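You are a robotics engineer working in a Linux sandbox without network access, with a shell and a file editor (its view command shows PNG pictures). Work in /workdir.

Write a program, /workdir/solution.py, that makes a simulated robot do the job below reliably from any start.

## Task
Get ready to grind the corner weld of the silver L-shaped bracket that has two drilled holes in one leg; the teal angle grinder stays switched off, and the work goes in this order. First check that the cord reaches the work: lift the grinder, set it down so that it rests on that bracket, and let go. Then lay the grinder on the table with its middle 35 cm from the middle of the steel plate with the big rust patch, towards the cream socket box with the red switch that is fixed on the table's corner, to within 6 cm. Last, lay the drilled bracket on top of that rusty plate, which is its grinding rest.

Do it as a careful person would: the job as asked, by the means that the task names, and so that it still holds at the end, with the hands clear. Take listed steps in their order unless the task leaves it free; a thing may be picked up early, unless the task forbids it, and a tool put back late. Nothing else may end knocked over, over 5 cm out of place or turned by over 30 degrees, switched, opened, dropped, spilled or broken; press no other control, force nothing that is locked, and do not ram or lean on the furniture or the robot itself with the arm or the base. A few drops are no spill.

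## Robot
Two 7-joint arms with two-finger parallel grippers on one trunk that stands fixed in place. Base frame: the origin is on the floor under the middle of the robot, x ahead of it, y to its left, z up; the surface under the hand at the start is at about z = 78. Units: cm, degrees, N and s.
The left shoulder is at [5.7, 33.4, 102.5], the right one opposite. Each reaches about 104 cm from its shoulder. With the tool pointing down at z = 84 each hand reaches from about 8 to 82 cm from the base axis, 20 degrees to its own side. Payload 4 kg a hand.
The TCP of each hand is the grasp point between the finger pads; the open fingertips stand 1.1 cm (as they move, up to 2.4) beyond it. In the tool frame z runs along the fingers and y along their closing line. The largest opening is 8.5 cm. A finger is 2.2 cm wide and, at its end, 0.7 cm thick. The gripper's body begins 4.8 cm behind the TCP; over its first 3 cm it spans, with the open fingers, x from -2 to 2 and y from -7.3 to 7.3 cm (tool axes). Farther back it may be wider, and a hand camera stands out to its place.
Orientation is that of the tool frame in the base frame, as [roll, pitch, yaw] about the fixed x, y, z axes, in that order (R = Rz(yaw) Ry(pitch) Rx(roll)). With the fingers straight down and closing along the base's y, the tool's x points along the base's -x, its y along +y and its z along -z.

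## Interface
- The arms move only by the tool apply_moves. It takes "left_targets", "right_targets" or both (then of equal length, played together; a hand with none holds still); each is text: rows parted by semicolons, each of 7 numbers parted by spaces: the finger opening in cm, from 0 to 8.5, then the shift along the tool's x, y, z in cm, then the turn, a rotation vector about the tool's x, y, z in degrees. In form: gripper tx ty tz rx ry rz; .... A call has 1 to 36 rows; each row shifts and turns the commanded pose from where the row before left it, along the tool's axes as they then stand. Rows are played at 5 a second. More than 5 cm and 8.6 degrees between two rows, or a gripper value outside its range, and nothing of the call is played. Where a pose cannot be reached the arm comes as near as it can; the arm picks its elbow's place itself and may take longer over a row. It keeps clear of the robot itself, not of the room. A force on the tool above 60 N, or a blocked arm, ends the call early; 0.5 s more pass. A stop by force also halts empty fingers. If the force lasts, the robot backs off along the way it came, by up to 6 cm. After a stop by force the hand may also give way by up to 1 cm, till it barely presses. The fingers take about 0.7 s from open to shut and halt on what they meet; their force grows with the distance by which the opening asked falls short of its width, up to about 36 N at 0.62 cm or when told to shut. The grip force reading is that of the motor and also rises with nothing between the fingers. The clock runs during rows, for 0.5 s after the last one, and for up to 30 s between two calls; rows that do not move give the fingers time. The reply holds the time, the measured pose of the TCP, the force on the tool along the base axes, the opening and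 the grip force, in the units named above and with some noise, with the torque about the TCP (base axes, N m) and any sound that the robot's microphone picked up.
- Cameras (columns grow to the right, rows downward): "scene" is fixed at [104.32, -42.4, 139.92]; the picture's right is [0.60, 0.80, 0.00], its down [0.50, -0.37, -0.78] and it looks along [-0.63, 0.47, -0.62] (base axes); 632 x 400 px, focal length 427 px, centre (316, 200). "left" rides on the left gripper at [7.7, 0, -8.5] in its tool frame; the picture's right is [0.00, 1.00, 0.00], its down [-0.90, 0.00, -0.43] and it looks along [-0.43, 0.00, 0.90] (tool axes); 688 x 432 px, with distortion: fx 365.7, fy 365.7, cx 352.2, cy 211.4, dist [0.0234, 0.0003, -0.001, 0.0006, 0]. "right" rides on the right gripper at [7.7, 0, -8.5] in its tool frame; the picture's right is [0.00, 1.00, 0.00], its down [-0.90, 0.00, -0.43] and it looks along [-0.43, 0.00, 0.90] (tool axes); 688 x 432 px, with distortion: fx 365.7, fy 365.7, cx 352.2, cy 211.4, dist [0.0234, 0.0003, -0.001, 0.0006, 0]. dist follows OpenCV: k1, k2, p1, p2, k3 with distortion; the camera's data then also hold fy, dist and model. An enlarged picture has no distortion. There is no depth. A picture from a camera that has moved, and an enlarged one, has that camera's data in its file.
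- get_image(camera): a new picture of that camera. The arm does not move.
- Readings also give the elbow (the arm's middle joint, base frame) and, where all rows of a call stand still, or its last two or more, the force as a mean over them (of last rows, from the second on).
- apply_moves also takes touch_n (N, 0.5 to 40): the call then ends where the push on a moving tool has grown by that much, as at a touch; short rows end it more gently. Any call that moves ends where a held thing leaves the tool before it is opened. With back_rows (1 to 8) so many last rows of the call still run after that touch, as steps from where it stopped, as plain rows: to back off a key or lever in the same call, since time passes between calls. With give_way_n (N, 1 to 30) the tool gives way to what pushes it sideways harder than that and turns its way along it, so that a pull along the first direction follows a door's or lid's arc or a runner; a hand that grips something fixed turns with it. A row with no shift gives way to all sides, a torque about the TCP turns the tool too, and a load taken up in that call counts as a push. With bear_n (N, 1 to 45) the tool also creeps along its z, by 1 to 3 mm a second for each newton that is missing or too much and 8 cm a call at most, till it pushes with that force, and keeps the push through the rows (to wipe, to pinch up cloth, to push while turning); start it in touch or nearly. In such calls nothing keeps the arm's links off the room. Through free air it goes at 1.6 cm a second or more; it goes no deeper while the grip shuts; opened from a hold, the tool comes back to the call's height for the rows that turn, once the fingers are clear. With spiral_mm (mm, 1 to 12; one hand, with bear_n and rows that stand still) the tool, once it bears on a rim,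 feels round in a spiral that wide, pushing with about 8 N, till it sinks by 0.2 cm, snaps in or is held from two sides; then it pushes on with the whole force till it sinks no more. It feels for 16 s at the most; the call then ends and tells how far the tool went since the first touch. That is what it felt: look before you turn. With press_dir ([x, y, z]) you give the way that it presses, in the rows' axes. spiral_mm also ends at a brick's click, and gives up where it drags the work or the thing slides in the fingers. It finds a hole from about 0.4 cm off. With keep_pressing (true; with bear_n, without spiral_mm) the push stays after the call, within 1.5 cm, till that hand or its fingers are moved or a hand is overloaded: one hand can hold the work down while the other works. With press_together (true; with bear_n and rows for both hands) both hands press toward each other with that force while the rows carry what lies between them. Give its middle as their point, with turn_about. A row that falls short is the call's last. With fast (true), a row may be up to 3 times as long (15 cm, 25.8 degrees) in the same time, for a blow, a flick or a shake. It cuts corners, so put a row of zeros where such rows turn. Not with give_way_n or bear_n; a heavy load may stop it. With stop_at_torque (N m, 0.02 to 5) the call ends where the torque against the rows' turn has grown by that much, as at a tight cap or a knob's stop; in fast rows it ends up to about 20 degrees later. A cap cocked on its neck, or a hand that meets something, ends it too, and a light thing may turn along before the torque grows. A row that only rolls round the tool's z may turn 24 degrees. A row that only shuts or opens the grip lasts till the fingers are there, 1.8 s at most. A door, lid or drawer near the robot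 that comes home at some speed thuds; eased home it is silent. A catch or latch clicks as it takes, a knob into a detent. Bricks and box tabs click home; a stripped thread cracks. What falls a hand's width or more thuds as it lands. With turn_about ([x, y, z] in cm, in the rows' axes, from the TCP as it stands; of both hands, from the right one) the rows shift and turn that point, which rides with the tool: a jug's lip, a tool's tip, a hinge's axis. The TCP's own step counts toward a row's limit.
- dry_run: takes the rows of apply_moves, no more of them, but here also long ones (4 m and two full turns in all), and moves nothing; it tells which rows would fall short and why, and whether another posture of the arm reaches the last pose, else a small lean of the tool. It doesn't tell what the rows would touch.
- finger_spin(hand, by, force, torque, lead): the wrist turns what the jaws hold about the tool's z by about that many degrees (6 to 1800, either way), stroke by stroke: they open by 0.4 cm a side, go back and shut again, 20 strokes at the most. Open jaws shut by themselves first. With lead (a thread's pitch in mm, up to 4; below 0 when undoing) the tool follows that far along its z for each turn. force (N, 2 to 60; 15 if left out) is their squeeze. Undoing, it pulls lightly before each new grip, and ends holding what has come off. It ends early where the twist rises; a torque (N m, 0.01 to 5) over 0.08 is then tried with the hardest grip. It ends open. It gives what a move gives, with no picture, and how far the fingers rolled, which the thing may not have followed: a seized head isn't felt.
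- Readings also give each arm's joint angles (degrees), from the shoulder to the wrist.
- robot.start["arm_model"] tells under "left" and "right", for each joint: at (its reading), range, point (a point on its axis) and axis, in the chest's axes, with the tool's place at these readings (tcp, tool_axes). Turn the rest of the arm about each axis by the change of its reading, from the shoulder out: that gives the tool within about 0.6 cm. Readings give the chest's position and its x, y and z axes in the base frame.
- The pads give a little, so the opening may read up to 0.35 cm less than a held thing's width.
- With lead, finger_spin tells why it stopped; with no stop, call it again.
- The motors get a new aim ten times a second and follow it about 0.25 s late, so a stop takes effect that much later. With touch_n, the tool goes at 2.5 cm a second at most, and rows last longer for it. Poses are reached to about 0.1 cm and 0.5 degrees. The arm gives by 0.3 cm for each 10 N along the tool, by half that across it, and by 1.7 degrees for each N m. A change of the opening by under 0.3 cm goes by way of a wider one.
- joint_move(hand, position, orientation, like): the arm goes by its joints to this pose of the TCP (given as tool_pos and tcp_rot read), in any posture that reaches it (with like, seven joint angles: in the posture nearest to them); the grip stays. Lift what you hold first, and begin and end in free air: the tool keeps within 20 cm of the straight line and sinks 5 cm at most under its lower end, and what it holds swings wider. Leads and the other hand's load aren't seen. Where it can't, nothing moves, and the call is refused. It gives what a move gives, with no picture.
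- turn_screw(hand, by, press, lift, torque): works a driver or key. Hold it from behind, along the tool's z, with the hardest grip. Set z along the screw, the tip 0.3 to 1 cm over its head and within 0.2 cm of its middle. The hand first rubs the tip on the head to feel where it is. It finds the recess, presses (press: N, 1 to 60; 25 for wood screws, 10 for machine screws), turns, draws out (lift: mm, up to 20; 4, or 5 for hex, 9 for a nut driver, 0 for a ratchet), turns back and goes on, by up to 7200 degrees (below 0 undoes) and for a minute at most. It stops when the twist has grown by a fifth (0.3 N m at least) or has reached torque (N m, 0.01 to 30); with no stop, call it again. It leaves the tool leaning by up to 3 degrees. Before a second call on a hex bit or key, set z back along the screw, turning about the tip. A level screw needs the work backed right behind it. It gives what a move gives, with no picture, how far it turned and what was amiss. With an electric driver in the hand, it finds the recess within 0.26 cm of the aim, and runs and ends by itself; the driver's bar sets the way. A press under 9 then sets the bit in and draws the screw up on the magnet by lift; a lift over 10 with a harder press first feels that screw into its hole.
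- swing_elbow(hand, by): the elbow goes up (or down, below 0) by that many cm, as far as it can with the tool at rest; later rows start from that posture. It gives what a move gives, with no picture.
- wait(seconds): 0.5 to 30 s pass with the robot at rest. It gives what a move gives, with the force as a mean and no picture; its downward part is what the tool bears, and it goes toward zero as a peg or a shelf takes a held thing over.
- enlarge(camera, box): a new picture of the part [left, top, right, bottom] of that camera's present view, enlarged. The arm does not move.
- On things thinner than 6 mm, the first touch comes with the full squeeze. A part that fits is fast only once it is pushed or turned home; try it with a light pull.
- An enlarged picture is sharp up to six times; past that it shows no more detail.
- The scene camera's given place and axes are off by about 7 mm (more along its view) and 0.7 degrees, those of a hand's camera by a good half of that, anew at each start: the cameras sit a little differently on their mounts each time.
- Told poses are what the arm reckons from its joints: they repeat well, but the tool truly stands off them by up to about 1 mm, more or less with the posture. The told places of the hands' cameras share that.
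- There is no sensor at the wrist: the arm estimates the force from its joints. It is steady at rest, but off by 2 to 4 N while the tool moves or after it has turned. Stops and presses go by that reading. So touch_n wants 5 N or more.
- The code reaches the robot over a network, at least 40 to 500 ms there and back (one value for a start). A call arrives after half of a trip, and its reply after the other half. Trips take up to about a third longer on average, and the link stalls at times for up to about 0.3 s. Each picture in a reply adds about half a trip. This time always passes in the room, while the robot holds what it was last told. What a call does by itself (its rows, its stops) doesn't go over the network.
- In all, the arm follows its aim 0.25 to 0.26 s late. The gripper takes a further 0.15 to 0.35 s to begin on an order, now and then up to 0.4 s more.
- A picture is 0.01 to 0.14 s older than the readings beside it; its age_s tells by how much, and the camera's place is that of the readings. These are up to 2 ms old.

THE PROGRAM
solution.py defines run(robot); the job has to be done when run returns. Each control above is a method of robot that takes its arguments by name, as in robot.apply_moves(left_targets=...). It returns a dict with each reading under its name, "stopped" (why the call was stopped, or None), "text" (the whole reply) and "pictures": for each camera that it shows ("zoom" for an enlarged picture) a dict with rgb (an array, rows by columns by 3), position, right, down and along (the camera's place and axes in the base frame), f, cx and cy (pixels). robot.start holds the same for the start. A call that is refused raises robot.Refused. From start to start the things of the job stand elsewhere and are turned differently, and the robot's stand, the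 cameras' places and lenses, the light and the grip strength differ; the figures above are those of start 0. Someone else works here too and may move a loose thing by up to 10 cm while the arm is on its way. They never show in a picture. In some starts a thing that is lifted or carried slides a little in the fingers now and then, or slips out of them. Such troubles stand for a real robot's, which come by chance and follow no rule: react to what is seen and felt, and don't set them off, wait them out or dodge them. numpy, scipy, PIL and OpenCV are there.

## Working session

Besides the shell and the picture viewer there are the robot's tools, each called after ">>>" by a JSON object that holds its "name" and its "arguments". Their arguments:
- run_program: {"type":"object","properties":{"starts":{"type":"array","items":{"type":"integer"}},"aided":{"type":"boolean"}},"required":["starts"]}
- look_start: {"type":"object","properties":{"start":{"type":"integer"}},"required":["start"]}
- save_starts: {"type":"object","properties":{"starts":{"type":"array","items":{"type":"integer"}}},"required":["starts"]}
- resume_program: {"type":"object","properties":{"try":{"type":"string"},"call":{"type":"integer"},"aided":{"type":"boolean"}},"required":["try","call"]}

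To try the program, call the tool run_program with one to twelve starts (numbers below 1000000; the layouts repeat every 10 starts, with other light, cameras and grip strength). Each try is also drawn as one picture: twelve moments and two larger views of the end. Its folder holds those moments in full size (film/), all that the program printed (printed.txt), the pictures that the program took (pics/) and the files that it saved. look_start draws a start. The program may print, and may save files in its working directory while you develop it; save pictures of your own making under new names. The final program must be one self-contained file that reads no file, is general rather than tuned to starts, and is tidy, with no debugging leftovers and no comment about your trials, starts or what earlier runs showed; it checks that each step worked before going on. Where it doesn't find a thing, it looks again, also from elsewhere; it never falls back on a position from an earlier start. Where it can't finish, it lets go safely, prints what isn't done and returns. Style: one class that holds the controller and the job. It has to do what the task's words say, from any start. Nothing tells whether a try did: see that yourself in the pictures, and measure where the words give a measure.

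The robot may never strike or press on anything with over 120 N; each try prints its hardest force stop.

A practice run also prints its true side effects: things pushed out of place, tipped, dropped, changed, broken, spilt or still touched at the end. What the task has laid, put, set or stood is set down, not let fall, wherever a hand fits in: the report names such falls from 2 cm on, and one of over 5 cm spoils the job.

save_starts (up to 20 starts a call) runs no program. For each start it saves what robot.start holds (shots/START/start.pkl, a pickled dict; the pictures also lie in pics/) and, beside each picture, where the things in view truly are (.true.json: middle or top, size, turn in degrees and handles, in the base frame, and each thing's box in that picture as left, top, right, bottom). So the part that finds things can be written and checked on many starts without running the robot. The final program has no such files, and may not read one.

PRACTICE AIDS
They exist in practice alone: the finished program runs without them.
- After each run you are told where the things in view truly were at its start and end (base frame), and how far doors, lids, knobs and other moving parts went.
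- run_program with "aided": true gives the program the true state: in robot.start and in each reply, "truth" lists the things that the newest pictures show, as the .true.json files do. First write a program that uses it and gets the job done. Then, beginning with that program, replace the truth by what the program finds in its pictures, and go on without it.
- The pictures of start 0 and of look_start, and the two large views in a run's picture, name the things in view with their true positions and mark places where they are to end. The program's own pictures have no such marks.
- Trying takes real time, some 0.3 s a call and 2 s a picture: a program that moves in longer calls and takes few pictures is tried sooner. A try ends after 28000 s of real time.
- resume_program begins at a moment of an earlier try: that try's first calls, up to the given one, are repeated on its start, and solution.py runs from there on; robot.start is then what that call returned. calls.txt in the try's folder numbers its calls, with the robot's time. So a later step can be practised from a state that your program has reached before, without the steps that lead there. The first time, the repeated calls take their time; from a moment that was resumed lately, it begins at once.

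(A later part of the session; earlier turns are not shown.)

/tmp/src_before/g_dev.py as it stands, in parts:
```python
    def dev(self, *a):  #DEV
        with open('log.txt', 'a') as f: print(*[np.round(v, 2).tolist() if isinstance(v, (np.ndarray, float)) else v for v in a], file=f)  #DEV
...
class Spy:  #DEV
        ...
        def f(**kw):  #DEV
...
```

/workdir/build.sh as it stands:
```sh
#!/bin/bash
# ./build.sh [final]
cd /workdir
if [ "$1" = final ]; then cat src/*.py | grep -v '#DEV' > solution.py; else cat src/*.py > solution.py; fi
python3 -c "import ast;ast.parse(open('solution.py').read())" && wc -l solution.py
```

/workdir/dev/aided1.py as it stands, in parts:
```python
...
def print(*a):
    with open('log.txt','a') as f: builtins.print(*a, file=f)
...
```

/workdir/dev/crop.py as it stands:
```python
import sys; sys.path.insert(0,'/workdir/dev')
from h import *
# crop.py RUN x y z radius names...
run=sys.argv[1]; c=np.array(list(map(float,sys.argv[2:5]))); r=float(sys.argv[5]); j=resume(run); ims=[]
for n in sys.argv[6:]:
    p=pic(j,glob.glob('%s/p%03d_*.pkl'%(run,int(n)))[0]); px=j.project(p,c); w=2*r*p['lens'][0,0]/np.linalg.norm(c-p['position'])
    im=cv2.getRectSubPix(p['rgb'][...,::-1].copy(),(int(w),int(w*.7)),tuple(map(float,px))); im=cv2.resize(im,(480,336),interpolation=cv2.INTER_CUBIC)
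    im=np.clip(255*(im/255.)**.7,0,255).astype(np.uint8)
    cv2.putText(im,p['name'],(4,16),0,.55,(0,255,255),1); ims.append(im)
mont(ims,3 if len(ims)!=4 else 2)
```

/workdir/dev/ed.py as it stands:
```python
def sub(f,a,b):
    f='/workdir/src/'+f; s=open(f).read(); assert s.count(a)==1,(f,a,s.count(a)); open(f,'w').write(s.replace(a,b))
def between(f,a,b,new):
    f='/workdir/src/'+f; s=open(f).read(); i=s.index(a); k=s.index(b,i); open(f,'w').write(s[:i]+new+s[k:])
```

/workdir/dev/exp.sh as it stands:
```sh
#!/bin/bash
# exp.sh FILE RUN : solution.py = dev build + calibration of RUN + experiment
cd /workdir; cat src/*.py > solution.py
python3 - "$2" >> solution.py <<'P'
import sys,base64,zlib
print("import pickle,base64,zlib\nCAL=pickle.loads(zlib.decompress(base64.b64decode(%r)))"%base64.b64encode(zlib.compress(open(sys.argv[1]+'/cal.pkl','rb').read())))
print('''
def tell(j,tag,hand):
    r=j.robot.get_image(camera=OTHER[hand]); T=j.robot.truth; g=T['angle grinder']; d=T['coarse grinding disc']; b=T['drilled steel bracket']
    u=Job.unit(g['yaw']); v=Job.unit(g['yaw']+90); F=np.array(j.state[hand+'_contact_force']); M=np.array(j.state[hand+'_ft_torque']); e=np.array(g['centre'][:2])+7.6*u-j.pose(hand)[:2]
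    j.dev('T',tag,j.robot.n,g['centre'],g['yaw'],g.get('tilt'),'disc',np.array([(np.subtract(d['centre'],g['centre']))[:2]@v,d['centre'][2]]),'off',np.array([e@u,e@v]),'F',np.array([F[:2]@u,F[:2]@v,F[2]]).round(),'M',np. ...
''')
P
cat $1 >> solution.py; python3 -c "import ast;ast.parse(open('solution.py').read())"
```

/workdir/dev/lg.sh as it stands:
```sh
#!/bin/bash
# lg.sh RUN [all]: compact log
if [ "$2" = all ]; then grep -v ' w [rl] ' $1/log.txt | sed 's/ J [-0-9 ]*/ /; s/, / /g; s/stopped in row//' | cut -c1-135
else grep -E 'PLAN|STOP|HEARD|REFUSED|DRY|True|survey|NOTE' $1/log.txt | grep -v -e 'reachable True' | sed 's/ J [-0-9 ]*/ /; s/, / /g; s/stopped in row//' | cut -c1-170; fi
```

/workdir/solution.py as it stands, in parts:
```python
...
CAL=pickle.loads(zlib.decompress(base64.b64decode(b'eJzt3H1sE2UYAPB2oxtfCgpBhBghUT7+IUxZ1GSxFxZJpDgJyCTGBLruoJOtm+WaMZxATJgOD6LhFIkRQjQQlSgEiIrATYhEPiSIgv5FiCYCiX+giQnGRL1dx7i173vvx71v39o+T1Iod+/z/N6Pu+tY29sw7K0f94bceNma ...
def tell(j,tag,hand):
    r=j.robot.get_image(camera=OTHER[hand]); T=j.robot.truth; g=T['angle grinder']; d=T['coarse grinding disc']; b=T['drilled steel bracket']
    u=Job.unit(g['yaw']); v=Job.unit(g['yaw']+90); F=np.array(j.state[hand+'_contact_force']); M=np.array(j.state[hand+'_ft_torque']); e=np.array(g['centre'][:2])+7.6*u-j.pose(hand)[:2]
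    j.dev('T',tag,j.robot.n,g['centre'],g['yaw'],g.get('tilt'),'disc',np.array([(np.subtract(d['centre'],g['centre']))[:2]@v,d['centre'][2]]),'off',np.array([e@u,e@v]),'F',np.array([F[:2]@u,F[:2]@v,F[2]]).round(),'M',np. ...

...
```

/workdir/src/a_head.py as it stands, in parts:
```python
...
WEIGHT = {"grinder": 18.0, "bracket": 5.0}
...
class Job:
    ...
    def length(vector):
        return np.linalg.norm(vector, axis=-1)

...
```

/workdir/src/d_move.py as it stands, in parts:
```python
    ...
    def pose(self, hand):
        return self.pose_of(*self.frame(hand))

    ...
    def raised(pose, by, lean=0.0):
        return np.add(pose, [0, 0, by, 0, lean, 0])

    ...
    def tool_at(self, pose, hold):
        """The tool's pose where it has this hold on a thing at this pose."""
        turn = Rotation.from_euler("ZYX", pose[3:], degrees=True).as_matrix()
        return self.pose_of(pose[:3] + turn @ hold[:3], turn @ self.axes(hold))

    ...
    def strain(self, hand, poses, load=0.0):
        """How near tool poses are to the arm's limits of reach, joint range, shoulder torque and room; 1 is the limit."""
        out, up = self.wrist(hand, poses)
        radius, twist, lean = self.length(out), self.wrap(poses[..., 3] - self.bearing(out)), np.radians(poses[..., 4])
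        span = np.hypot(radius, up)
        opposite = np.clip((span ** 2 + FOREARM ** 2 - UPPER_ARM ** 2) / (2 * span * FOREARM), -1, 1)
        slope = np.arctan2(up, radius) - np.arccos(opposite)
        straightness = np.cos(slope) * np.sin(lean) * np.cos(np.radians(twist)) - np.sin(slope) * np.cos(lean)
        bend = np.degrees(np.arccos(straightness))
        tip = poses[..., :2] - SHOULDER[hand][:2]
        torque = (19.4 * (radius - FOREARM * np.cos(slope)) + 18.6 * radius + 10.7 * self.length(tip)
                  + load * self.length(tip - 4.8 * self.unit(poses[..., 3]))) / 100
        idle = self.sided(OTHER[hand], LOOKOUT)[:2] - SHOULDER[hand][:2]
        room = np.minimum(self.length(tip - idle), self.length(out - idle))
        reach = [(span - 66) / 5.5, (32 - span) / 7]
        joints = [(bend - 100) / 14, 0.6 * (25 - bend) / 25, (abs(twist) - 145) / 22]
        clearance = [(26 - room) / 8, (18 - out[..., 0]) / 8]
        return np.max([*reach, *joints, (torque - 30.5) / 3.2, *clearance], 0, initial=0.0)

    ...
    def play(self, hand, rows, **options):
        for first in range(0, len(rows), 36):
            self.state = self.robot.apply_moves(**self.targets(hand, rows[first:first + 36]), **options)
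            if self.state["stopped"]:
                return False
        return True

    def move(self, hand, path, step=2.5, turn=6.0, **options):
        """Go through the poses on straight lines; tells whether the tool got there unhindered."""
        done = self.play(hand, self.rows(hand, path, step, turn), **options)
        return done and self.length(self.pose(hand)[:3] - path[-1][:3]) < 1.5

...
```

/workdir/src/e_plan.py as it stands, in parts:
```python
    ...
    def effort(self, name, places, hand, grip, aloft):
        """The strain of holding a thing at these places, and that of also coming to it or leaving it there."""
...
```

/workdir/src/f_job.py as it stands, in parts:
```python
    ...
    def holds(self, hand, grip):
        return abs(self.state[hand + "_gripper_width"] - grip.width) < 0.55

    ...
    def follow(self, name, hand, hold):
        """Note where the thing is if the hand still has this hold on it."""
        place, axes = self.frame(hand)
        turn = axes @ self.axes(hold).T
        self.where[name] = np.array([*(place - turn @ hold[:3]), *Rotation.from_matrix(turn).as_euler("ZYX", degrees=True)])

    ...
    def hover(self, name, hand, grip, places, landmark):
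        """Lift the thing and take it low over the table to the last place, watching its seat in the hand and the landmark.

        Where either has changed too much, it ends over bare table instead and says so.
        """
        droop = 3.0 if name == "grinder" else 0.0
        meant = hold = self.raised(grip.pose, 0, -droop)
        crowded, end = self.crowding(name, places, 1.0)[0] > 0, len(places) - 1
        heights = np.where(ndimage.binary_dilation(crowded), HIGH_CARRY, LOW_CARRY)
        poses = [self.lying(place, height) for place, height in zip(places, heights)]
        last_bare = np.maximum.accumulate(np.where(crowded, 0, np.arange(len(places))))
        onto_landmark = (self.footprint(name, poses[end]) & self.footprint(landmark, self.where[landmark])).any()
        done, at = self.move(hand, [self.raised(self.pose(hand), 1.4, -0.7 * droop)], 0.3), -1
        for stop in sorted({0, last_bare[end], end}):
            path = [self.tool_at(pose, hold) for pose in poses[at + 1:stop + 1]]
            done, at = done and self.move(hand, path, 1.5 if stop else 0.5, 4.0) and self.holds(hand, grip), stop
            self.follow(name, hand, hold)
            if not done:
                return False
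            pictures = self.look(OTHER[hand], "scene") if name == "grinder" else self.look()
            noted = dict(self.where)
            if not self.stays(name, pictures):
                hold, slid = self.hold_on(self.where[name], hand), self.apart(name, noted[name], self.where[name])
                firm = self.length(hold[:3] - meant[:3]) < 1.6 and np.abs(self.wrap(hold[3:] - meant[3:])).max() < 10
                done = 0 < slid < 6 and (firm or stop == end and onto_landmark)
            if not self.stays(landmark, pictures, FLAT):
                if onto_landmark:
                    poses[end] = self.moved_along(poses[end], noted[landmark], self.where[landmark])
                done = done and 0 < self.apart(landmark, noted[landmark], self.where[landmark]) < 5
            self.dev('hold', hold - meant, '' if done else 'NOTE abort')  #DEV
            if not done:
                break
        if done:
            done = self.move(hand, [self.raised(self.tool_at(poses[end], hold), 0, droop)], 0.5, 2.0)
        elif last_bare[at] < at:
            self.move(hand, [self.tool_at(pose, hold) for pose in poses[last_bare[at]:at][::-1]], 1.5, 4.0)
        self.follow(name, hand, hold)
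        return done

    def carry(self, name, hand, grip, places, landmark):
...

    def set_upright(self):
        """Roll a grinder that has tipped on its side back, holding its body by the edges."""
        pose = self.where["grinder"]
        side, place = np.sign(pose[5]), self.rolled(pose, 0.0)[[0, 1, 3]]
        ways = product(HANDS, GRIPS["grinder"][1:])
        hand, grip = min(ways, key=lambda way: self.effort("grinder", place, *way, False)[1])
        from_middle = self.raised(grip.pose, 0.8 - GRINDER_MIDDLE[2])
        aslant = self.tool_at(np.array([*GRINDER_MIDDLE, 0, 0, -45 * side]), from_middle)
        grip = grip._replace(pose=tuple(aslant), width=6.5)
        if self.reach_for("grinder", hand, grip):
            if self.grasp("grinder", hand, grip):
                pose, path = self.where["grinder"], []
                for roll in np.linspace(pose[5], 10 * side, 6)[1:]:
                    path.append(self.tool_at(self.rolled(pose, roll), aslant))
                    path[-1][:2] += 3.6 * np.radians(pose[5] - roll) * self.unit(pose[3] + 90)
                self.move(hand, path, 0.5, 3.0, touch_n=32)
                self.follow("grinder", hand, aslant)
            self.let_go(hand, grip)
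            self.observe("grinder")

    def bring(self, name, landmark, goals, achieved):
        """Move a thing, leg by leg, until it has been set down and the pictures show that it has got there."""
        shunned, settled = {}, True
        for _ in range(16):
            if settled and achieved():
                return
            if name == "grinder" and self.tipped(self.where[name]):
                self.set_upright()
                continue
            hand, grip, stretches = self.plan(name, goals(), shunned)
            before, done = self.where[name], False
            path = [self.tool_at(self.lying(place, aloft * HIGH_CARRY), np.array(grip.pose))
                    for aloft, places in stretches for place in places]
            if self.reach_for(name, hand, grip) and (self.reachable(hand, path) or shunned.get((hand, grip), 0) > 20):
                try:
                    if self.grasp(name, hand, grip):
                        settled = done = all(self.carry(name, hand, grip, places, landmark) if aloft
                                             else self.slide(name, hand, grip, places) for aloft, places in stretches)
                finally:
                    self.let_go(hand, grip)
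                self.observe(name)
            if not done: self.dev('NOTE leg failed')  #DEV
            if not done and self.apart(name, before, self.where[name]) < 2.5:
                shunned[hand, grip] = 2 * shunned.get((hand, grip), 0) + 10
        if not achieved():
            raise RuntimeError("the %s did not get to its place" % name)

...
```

```bash
cd /workdir; dev/lg.sh runs/029_start504 all | sed -n 84,122p; python3 - <<'P'
import glob
print(sorted(f.split('/')[-1] for f in glob.glob('/workdir/runs/029_start504/p1[0-3]*')))
P
```

```text
PLAN grinder 100.51 l0A>[49 -4 -30] | r0A>[61 -16 -15] r0s>[81 -18 0]
#98 215.7 j l 49.03 14.05 101.96 -29.5 -36.1 F -1 1 -1 w 8.52 0 
  find grinder [48.61 14.34 80.59 -29.62 -0.04 0.61] 0.94/206
  stays bracket 0.95 99.0
  stays plate 0.93 112.2
#102 218.8 a l 49.08 14.05 93.7 -29.7 -36.0 F -1 2 -1 w 8.52 0 
  find grinder [48.63 14.31 80.59 -29.7 -0.04 0.61] 0.87/53
#105 221.0 a l 50.66 13.13 91.33 -29.6 -35.9 F 0 1 -1 w 8.52 0 
#106 226.4 a l 55.14 10.5 84.07 -30.0 -36.0 F -1 0 0 w 8.52 0 
  stays grinder 0.86 51.0
#109 229.3 a l 55.21 10.67 84.08 -29.8 -36.0 F 1 1 0 w 7.6 30 
#110 231.1 a l 55.57 10.66 85.85 -29.7 -34.5 F -2 1 -19 w 7.6 30 
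#111 232.9 a l 55.0 10.52 87.02 -29.8 -32.5 F 1 0 -19 w 7.6 30 
  stays grinder 0.9 54.6
  stays plate 1.0 95.4
hold [0.0 0.0 0.0 0.0 0.0 0.0] 
#114 237.6 a l 55.49 -7.33 87.71 -30.1 -33.3 F 0 6 4 w 7.64 29 
  stays grinder 0.1 56.4
  find grinder [50.4 -4.31 79.69 332.48 -6.1 1.44] 0.95/67 0.90/66 0.57/67 0.56/69 0.51/66 0.33/83 0.29/77 0.25/87 0.07/116
NOTE changed grinder [1.48 -0.77 -4.58 362.09 -5.79 0.69]
  stays plate 1.0 61.8
hold [-0.87 -0.14 3.95 -2.16 -5.73 -0.91] NOTE abort
#117 246.1 a l 55.59 -7.51 87.46 -29.9 -34.0 F -4 1 -6 w 7.6 29 STOP  8 (left hand): the force  
#119 248.2 a l 55.61 -7.53 87.46 -29.9 -34.0 F -6 2 -2 w 7.6 29 
#121 251.4 a l 55.62 -7.55 87.48 -29.9 -34.1 F -1 -1 0 w 8.52 0 
#122 252.7 a l 54.7 -6.92 87.39 -29.6 -34.1 F 0 -1 0 w 8.52 0 
#123 255.6 a l 52.74 -5.93 90.8 -29.9 -34.1 F -1 1 -1 w 8.52 0 
#124 257.5 a l 49.17 -4.09 96.61 -29.9 -34.2 F 0 0 -2 w 8.52 0 
#125 258.8 a l 49.25 -4.1 102.08 -29.3 -33.9 F 0 1 0 w 8.52 0 
  find grinder [50.41 -4.83 79.97 -28.12 -6.6 0.55] 0.97/206
  stays bracket 0.08 175.8
  find bracket [55.23 9.67 77.87 184.44 0.15 -2.42] 0.94/147 0.16/174
NOTE changed bracket [0.65 -11.37 -0.08 -2.16 -0.2 -2.28]
  find bracket [55.23 9.7 77.87 184.49 0.12 -2.8] 0.94/148
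  stays plate 1.0 137.4
NOTE leg failed
PLAN grinder 59.25 r0A>[62 -20 -13] r0s>[81 -18 0]
#129 269.6 j l 39.96 46.97 114.04 -62.0 -65.0 F -1 0 -1 w 8.52 0 
#130 281.4 j r 49.49 -4.51 101.98 -28.1 -42.6 F -1 -2 -1 w 8.52 0 
['p100_l.pkl', 'p101_s.pkl', 'p103_l.pkl', 'p107_r.pkl', 'p108_s.pkl', 'p112_r.pkl', 'p113_s.pkl', 'p115_r.pkl', 'p116_s.pkl', 'p126_r.pkl', 'p127_l.pkl', 'p128_s.pkl', 'p131_r.pkl', 'p132_l.pkl', 'p133_s.pkl', 'p135_r.pkl', 'p139_l.pkl']
```

```bash
cd /workdir; python3 dev/crop.py runs/029_start504 50 4 83 28 112 113 115 116 126 128; dev/lg.sh runs/029_start504 all | sed -n 122,160p
```

```text
#130 281.4 j r 49.49 -4.51 101.98 -28.1 -42.6 F -1 -2 -1 w 8.52 0 
  find grinder [50.28 -4.66 79.87 -27.55 -6.66 0.79] 0.96/209
  stays bracket 0.96 156.6
  stays plate 1.0 150.0
#134 284.1 a r 49.31 -4.43 92.96 -28.1 -42.6 F -1 0 -1 w 8.52 0 
  find grinder [50.3 -4.68 79.87 -27.51 -6.66 0.79] 0.88/56
#137 286.2 a r 51.17 -5.26 90.73 -28.0 -42.4 F -2 -1 0 w 8.52 0 
#138 291.5 a r 56.63 -7.92 84.21 -28.1 -42.9 F 0 1 0 w 8.52 0 
  stays grinder 0.92 55.8
#141 294.5 a r 56.56 -8.04 84.12 -28.1 -42.8 F -1 -2 0 w 7.6 30 
#142 296.9 a r 56.7 -7.89 85.6 -27.7 -41.2 F 1 0 -19 w 7.6 30 
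#143 299.2 a r 57.06 -8.38 87.19 -28.3 -32.4 F 1 0 -18 w 7.6 30 
  stays grinder 0.9 60.0
  stays plate 1.0 115.2
hold [0.0 0.0 0.0 0.0 0.0 0.0] 
#146 305.7 a r 69.84 -21.61 83.79 -13.3 -32.9 F 0 1 -18 w 7.6 30 
  stays grinder 0.94 61.2
  stays plate 0.99 115.2
hold [0.0 0.0 0.0 0.0 0.0 0.0] 
#149 307.5 a r 69.72 -21.57 83.86 -12.6 -35.8 F 2 1 -22 w 7.6 30 
#150 311.3 a r 69.78 -21.47 81.41 -12.5 -34.4 F -1 -2 -6 w 7.6 30 STOP  14 (right hand): the forc 
#151 320.2 a r 88.78 -18.13 81.47 -0.4 -34.4 F -5 -2 -6 w 7.6 30 
#153 322.4 a r 88.84 -18.05 81.43 -0.3 -34.6 F -4 -2 -6 w 7.6 30 
#155 324.5 a r 88.89 -18.0 81.46 -0.4 -34.7 F -2 1 -8 w 7.6 29 
#157 326.6 a r 88.93 -17.97 81.46 -0.4 -34.9 F -4 0 -6 w 7.6 29 
#159 328.7 a r 89.01 -17.95 81.45 -0.4 -35.0 F -3 2 -6 w 7.6 29 
#161 330.8 a r 89.05 -17.93 81.45 -0.5 -35.1 F -4 3 -4 w 7.6 30 
#163 334.8 a r 89.03 -17.9 81.44 -0.5 -34.3 F 0 1 0 w 8.52 0 
#164 336.1 a r 88.09 -17.93 81.2 -0.1 -36.4 F 3 0 2 w 8.52 0 
#165 339.8 a r 85.56 -18.03 84.26 -0.7 -34.5 F -1 0 1 w 8.52 0 
#166 341.9 a r 81.77 -17.82 90.57 -0.1 -34.0 F -1 -1 -2 w 8.52 0 
#167 343.6 a r 81.75 -17.89 101.95 -1.0 -34.5 F -2 -1 -2 w 8.52 0 
  find grinder [81.78 -17.79 77.96 -0.2 -0.09 -0.04] 0.95/186
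  stays bracket 0.94 157.8
  stays plate 1.0 115.2
PLAN bracket 39.96 r4A>[58 22 270]
#171 349.5 j r 43.27 7.38 102.06 4.6 -20.2 F -1 0 -1 w 8.52 0 
  find bracket [55.23 9.55 77.92 184.03 -0.01 0.42] 0.97/261
  stays grinder 0.96 127.8
```

View /tmp/a.png

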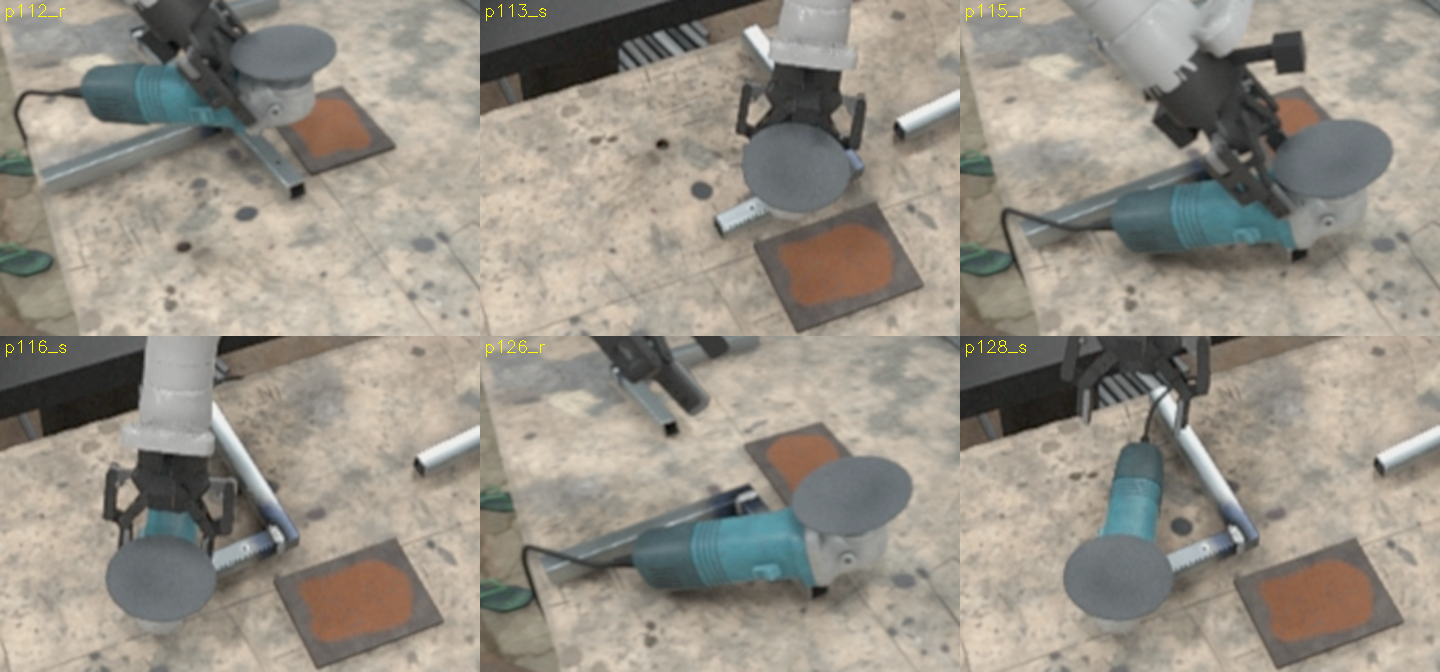

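```bash
cd /workdir; cat > /tmp/x2.py <<'P'
def run(robot):
    robot=Spy(robot); j=Job(robot); j.__dict__.update(CAL); hand='left'; j.opening[hand]=0.0
    p=j.pose(hand); a=p+[0,-3,.5,0,0,0]; b=p+[0.5,-17.8,.5,0,0,0]
    j.move(hand,[a,b],1.5,4.0,touch_n=12); j.dev(j.state['text'][:600]); tell(j,'end',hand)
P
dev/exp.sh /tmp/x2.py runs/029_start504
```

```text
(no output)
```

>>> {"name": "resume_program", "arguments": {"try": "029_start504", "call": 113, "aided": true}}

```text
start 504: the program ran to its end; ended at 242 s after 2 calls; force stops 0; side effects: grinder is still touched; grinder/cap is still touched; picture: runs/031_start504/film.png
truly, at the start (base frame, cm): angle grinder middle [65.0, -21.6, 81.3], turned 70.0 degrees; drilled steel bracket middle [43.5, 10.0, 79.3], turned -83.0 degrees; work table top [70.0, 5.0, 78.0], turned -90.0 degrees; rusty base plate middle [64.6, 12.7, 78.4], turned -90.0 degrees; weld spatter middle [48.0, 35.9, 78.1], turned -130.0 degrees; steel bracket middle [60.7, 39.1, 79.3], turned -83.0 degrees; weld spatter middle [46.1, 48.5, 78.1], turned -170.0 degrees; coarse grinding disc middle [68.9, -10.8, 86.3], turned 70.0 degrees; grinder switch middle [68.9, -20.6, 81.0], slid to -0.0 (shut 0.0, open 1.0); spindle lock button middle [67.9, -11.0, 78.8], slid to -0.0 (shut 0.0, open 0.4)
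truly, at the end (base frame, cm): angle grinder middle [48.7, -3.6, 87.6], turned -30.0 degrees; drilled steel bracket middle [43.5, 10.0, 79.3], turned -83.0 degrees; work table top [70.0, 5.0, 78.0], turned -90.0 degrees; rusty base plate middle [64.6, 12.7, 78.4], turned -90.0 degrees; spindle lock button middle [58.5, -8.1, 84.4], slid to -0.0 (shut 0.0, open 0.4); coarse grinding disc middle [58.8, -9.4, 91.9], turned -30.0 degrees; grinder switch middle [48.9, -7.6, 87.1], slid to 0.0 (shut 0.0, open 1.0); fine grinding disc middle [60.0, -55.0, 78.9], turned -90.0 degrees; weld spatter middle [48.0, 35.9, 78.1], turned -130.0 degrees
truly, parts that move: grinder switch slides from 0 (shut) to 10 (open) mm: -0 at the start, -0 to -0 on the way, 0 at the end; spindle lock button slides from 0 (shut) to 4 (open) mm: -0 at the start, -0 to -0 on the way, -0 at the end
```

```bash
cd /workdir; cat runs/031*/log.txt | cut -c1-500
```

```text
#1 241.3 a l 55.38 -7.37 87.29 -30.0 -32.0 F -1 0 -18 w 7.6 30 J 62 40 31 99 -45 18 27  
time: 241.3
left_tool_pos: [55.38, -7.37, 87.29]
left_tcp_rot: [180.0, -32.0, -30.0]
left_contact_force: [-1.4, -0.4, -17.8]
left_ft_torque: [-0.48, -0.9, 0.12]
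left_gripper_width: 7.6
left_grasp_force: 30.0
left_joint angles: [62.3, 39.9, 31.2, 98.9, -44.8, 18.0, 26.7]
left_elbow: [19.19, 9.09, 134.5]
right_tool_pos: [40.04, -47.0, 113.94]
right_tcp_rot: [179.3, -64.8, 62.6]
right_contact_force: [-0.4, -1.1, -2.2]
right_ft_torque: [0.06, -0.31, 0.3]
right_gripper_width: 8.52
right_grasp_force: 0.1
right_joint angles: [-84.9, 26.2, -33.6, 94.0, -43.5, 94.9, 121.3]
right_elbow: [7.0, -51.21, 14
T end 2 [48.7, -3.6, 87.6] -30.0 1 disc [0.03, 91.9] off [-0.07, -0.08] F [-1.0, -1.0, -18.0] M [0.03, -1.02, 0.12] b -83.0
```

```bash
cd /workdir; cat > /tmp/x2.py <<'P'
def run(robot):
    robot=Spy(robot); j=Job(robot); j.__dict__.update(CAL); hand='left'; j.opening[hand]=0.0
    p=j.pose(hand); a=p+[0,-3,.5,0,0,0]; b=p+[0.5,-17.8,.5,0,0,0]
    j.move(hand,[a,b],1.5,4.0,touch_n=12)
    c=b.copy(); c[2]=82.1; c[4]=34; j.move(hand,[c],0.5); tell(j,'low',hand)
    rows=j.rows(hand,[c+[-2,-9,0,0,0,0]],0.5,4)
    for r in rows[3:]: r[0]=7.95
    j.play(hand,rows,touch_n=12); j.dev(j.state['stopped']); tell(j,'end',hand)
P
dev/exp.sh /tmp/x2.py runs/029_start504
```

```text
(no output)
```

>>> {"name": "resume_program", "arguments": {"try": "029_start504", "call": 113, "aided": true}}

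```text
start 504: the program ran to its end; ended at 248 s after 5 calls; force stops 0; side effects: grinder is still touched; picture: runs/032_start504/film.png
truly, at the start (base frame, cm): angle grinder middle [65.0, -21.6, 81.3], turned 70.0 degrees; drilled steel bracket middle [43.5, 10.0, 79.3], turned -83.0 degrees; work table top [70.0, 5.0, 78.0], turned -90.0 degrees; rusty base plate middle [64.6, 12.7, 78.4], turned -90.0 degrees; weld spatter middle [48.0, 35.9, 78.1], turned -130.0 degrees; steel bracket middle [60.7, 39.1, 79.3], turned -83.0 degrees; weld spatter middle [46.1, 48.5, 78.1], turned -170.0 degrees; coarse grinding disc middle [68.9, -10.8, 86.3], turned 70.0 degrees; grinder switch middle [68.9, -20.6, 81.0], slid to -0.0 (shut 0.0, open 1.0); spindle lock button middle [67.9, -11.0, 78.8], slid to -0.0 (shut 0.0, open 0.4)
truly, at the end (base frame, cm): angle grinder middle [48.7, -6.3, 81.3], turned -29.0 degrees; drilled steel bracket middle [43.5, 10.0, 79.3], turned -83.0 degrees; work table top [70.0, 5.0, 78.0], turned -90.0 degrees; rusty base plate middle [64.6, 12.7, 78.4], turned -90.0 degrees; grinder switch middle [49.0, -10.3, 81.0], slid to 0.0 (shut 0.0, open 1.0); coarse grinding disc middle [58.7, -11.8, 86.3], turned -29.0 degrees; fine grinding disc middle [60.0, -55.0, 78.9], turned -90.0 degrees
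truly, parts that move: grinder switch slides from 0 (shut) to 10 (open) mm: -0 at the start, -0 to -0 on the way, 0 at the end; spindle lock button slides from 0 (shut) to 4 (open) mm: -0 at the start, -0 to -0 on the way, -0 at the end
```

```bash
cd /workdir; cat runs/032*/log.txt | cut -c1-500
```

```text
#1 241.3 a l 55.38 -7.37 87.29 -30.0 -32.0 F -1 0 -18 w 7.6 30 J 62 40 31 99 -45 18 27  
#2 245.8 a l 55.5 -7.51 82.34 -30.2 -34.1 F -1 -1 -19 w 7.6 30 J 52 43 15 102 -40 3 25  
T low 3 [48.7, -3.8, 82.4] -30.0 1 disc [0.06, 87.0] off [-0.14, -0.19] F [-0.0, -1.0, -19.0] M [0.0, -0.86, 0.16] b -83.0
#4 248.1 a l 55.21 -9.69 82.29 -29.7 -35.7 F 0 0 0 w 7.96 0 J 55 44 16 101 -40 2 22 STOP stopped in row 6 (left hand): the force  
stopped in row 6 (left hand): the force on the tool changed by as much as was asked; the commanded pose now lies on the row's line, as far along as the tool got
T end 5 [48.7, -6.3, 81.3] -29.0 2 disc [0.04, 86.3] off [0.26, -0.19] F [-1.0, 0.0, 0.0] M [-0.05, -0.1, 0.0] b -83.0
```

```bash
cd /workdir; PYTHONPATH=dev python3 - <<'P'
from ed import *
sub('f_job.py','''        droop = 3.0 if name == "grinder" else 0.0
''','''        def glide(through, lean=0.0):
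            path = [self.raised(self.tool_at(pose, hold), 0, lean) for pose in through]
            arrived = self.move(hand, path, 0.6, 2.5, touch_n=13)
            self.follow(name, hand, hold)
            return arrived

        droop = 3.0 if name == "grinder" else 0.0
''')
sub('f_job.py','''        done, at = self.move(hand, [self.raised(self.pose(hand), 1.4, -0.7 * droop)], 0.3), -1
        for stop in sorted({0, last_bare[end], end}):
            path = [self.tool_at(pose, hold) for pose in poses[at + 1:stop + 1]]
            done, at = done and self.move(hand, path, 1.5 if stop else 0.5, 4.0) and self.holds(hand, grip), stop
            self.follow(name, hand, hold)
            if not done:
                return False
''','''        done, at = self.move(hand, [self.raised(self.pose(hand), 1.4, -0.7 * droop)], 0.3), -1
        for stop in sorted({0, last_bare[end], end}):
            done, at = done and glide(poses[at + 1:stop + 1]), stop
            if not self.holds(hand, grip) or self.state[hand + "_contact_force"][2] > 11 - WEIGHT[name]:
                return False
            if not done:
                at = self.length(places[:, :2] - self.where[name][:2]).argmin()
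                break
''')
sub('f_job.py','''        if done:
            done = self.move(hand, [self.raised(self.tool_at(poses[end], hold), 0, droop)], 0.5, 2.0)
        elif last_bare[at] < at:
            self.move(hand, [self.tool_at(pose, hold) for pose in poses[last_bare[at]:at][::-1]], 1.5, 4.0)
        self.follow(name, hand, hold)
        return done
''','''        if not done and last_bare[at] < at:
            glide(poses[last_bare[at]:at][::-1])
        return done and glide(poses[end:], droop)
''')
sub('f_job.py','''    def set_upright(self):''','''    def set_upright(self, shunned):''')
sub('f_job.py','''        hand, grip = min(ways, key=lambda way: self.effort("grinder", place, *way, False)[1])
''','''        hand, grip = min(ways, key=lambda way: 30 * self.effort("grinder", place, *way, False)[1] + shunned.get(way, 0))
        shunned[hand, grip] = 2 * shunned.get((hand, grip), 0) + 5
''')
sub('f_job.py','self.set_upright()','self.set_upright(shunned)')
sub('d_move.py','0.6 * (25 - bend) / 25','0.8 * (30 - bend) / 30')
P
sed -n '/def hover/,/def let_go/p' src/f_job.py; cat dev/ev.sh; cat dev/tplan.py; time python3 dev/tplan.py 12
```

```text
    def hover(self, name, hand, grip, places, landmark):
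        """Lift the thing and take it low over the table to the last place, watching its seat in the hand and the landmark.

        Where either has changed too much, it ends over bare table instead and says so.
        """
        def glide(through, lean=0.0):
            path = [self.raised(self.tool_at(pose, hold), 0, lean) for pose in through]
            arrived = self.move(hand, path, 0.6, 2.5, touch_n=13)
            self.follow(name, hand, hold)
            return arrived

        droop = 3.0 if name == "grinder" else 0.0
        meant = hold = self.raised(grip.pose, 0, -droop)
        crowded, end = self.crowding(name, places, 1.0)[0] > 0, len(places) - 1
        heights = np.where(ndimage.binary_dilation(crowded), HIGH_CARRY, LOW_CARRY)
        poses = [self.lying(place, height) for place, height in zip(places, heights)]
        last_bare = np.maximum.accumulate(np.where(crowded, 0, np.arange(len(places))))
        onto_landmark = (self.footprint(name, poses[end]) & self.footprint(landmark, self.where[landmark])).any()
        done, at = self.move(hand, [self.raised(self.pose(hand), 1.4, -0.7 * droop)], 0.3), -1
        for stop in sorted({0, last_bare[end], end}):
            done, at = done and glide(poses[at + 1:stop + 1]), stop
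            if not self.holds(hand, grip) or self.state[hand + "_contact_force"][2] > 11 - WEIGHT[name]:
                return False
            if not done:
                at = self.length(places[:, :2] - self.where[name][:2]).argmin()
                break
            pictures = self.look(OTHER[hand], "scene") if name == "grinder" else self.look()
            noted = dict(self.where)
            if not self.stays(name, pictures):
                hold, slid = self.hold_on(self.where[name], hand), self.apart(name, noted[name], self.where[name])
                firm = self.length(hold[:3] - meant[:3]) < 1.6 and np.abs(self.wrap(hold[3:] - meant[3:])).max() < 10
                done = 0 < slid < 6 and (firm or stop == end and onto_landmark)
            if not self.stays(landmark, pictures, FLAT):
                if onto_landmark:
                    poses[end] = self.moved_along(poses[end], noted[landmark], self.where[landmark])
                done = done and 0 < self.apart(landmark, noted[landmark], self.where[landmark]) < 5
            self.dev('hold', hold - meant, '' if done else 'NOTE abort')  #DEV
            if not done:
                break
        if not done and last_bare[at] < at:
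            glide(poses[last_bare[at]:at][::-1])
        return done and glide(poses[end:], droop)

    def carry(self, name, hand, grip, places, landmark):
        """Carry the thing along the places; whatever happens, it is then lowered till it touches."""
        try:
            done = self.hover(name, hand, grip, places, landmark)
        finally:
            here, hold = self.pose(hand), self.hold_on(self.where[name], hand)
            if self.state[hand + "_gripper_width"] > 0.7 * grip.width:
                lowest = self.raised(here, self.table + grip.pose[2] - 0.8 - here[2])
                self.move(hand, [lowest], 0.25, touch_n=5 + 0.7 * WEIGHT[name])
                self.follow(name, hand, hold)
        return done and self.holds(hand, grip)

    def let_go(self, hand, grip):
#!/bin/bash
# ev.sh NNN : events only
for d in /workdir/runs/$1_*; do echo "== ${d##*_} legs $(grep -c PLAN $d/log.txt)"; grep -E 'HEARD|REFUSED|DRY|True|NOTE|w 8\..*STOP|w 6\.0. 0 .*STOP' $d/log.txt | sed 's/ J [-0-9 ]*/ /; s/, / /g; s/stopped in row//; s/ (\(left\|right\) hand): the.*//' | cut -c1-150; done
import sys; sys.path.insert(0,'/workdir/dev')
from h import *
from multiprocessing import Pool
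runs=['018_start201','018_start203','018_start206','018_start208','017_start102','017_start109','017_start100','017_start24']
def one(k):
    rng=np.random.default_rng(k); run=runs[k%len(runs)]; j=resume('runs/'+run); out=[]
    Job.dev=lambda self,*a: out.append(' '.join(str(round(v)) if isinstance(v,float) else str(v) for v in a[2:]))
    op=Job.plan
    def plan(self,n,g,s,slack=0.):
        if slack: out.append('SLACK')
        return op(self,n,g,s,slack)
    Job.plan=plan
    j.where['grinder'][[0,1,3]]=rng.uniform([30,-48,-180],[80,-15,180])
    n=('bracket','plate')[k//8%2]; d=rng.uniform(5,10)*Job.unit(rng.uniform(0,360))
    if n=='bracket': d[0]=abs(d[0])
    j.where[n][:2]+=d; j.where[n][3]+=rng.uniform(-20,20)
    s='%s g%s %s%s'%(run[9:],j.where['grinder'][[0,1,3]].round(),n[0],d.round())
    try:
        for name,goals in (('grinder',j.across_bracket),('grinder',j.at_spot),('bracket',j.on_plate)):
            G=goals(); j.plan(name,G,{}); pl=np.array(eval(out[-1].split('>')[-1]))
            j.where[name]=min(G,key=lambda g:np.abs(g[0][[0,1,3]]-pl).sum())[0]
    except RuntimeError as e: out.append('FAIL '+str(e))
    Job.plan=op
    return s+' '+' ; '.join(o if o[0] in 'SF' else o.split()[0]+'/%d'%(o.count('|')+1) for o in out)
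if __name__=='__main__':
    with Pool(4) as p:
        for r in p.imap(one,range(int(sys.argv[1]))): print(r)
201 g[  62.  -39. -165.] b[ 2. -5.] 138/2 ; 95/2 ; 39/1
203 g[  56.  -17. -128.] b[4. 9.] 84/1 ; 103/2 ; 42/1
206 g[ 43. -38. 113.] b[ 4. -3.] 80/1 ; 90/1 ; 38/1
208 g[ 34. -40. 108.] b[7. 4.] 90/2 ; 102/2 ; 42/1
102 g[ 77. -31. 171.] b[ 4. -3.] 122/2 ; 126/2 ; 43/1
109 g[ 70. -21.   6.] b[6. 2.] 98/2 ; 116/2 ; 42/1
100 g[ 57. -37. -47.] b[ 7. -1.] 90/2 ; 89/1 ; 42/1
24 g[ 61. -18.  99.] b[2. 6.] 96/2 ; 105/2 ; 39/1
201 g[ 46. -15. -65.] p[ 6. -7.] 74/1 ; 105/2 ; 40/1
203 g[ 74. -39.  37.] p[-2. -9.] 106/2 ; 104/2 ; 42/1
206 g[ 78. -41. 118.] p[-6. -0.] 153/2 ; 109/2 ; 40/1
208 g[ 36. -32.  37.] p[3. 4.] 118/2 ; 103/2 ; 42/1
real	0m22.300s
user	0m40.635s
sys	0m2.124s
```

```bash
cd /workdir; ./build.sh
```

```text
1067 solution.py
```

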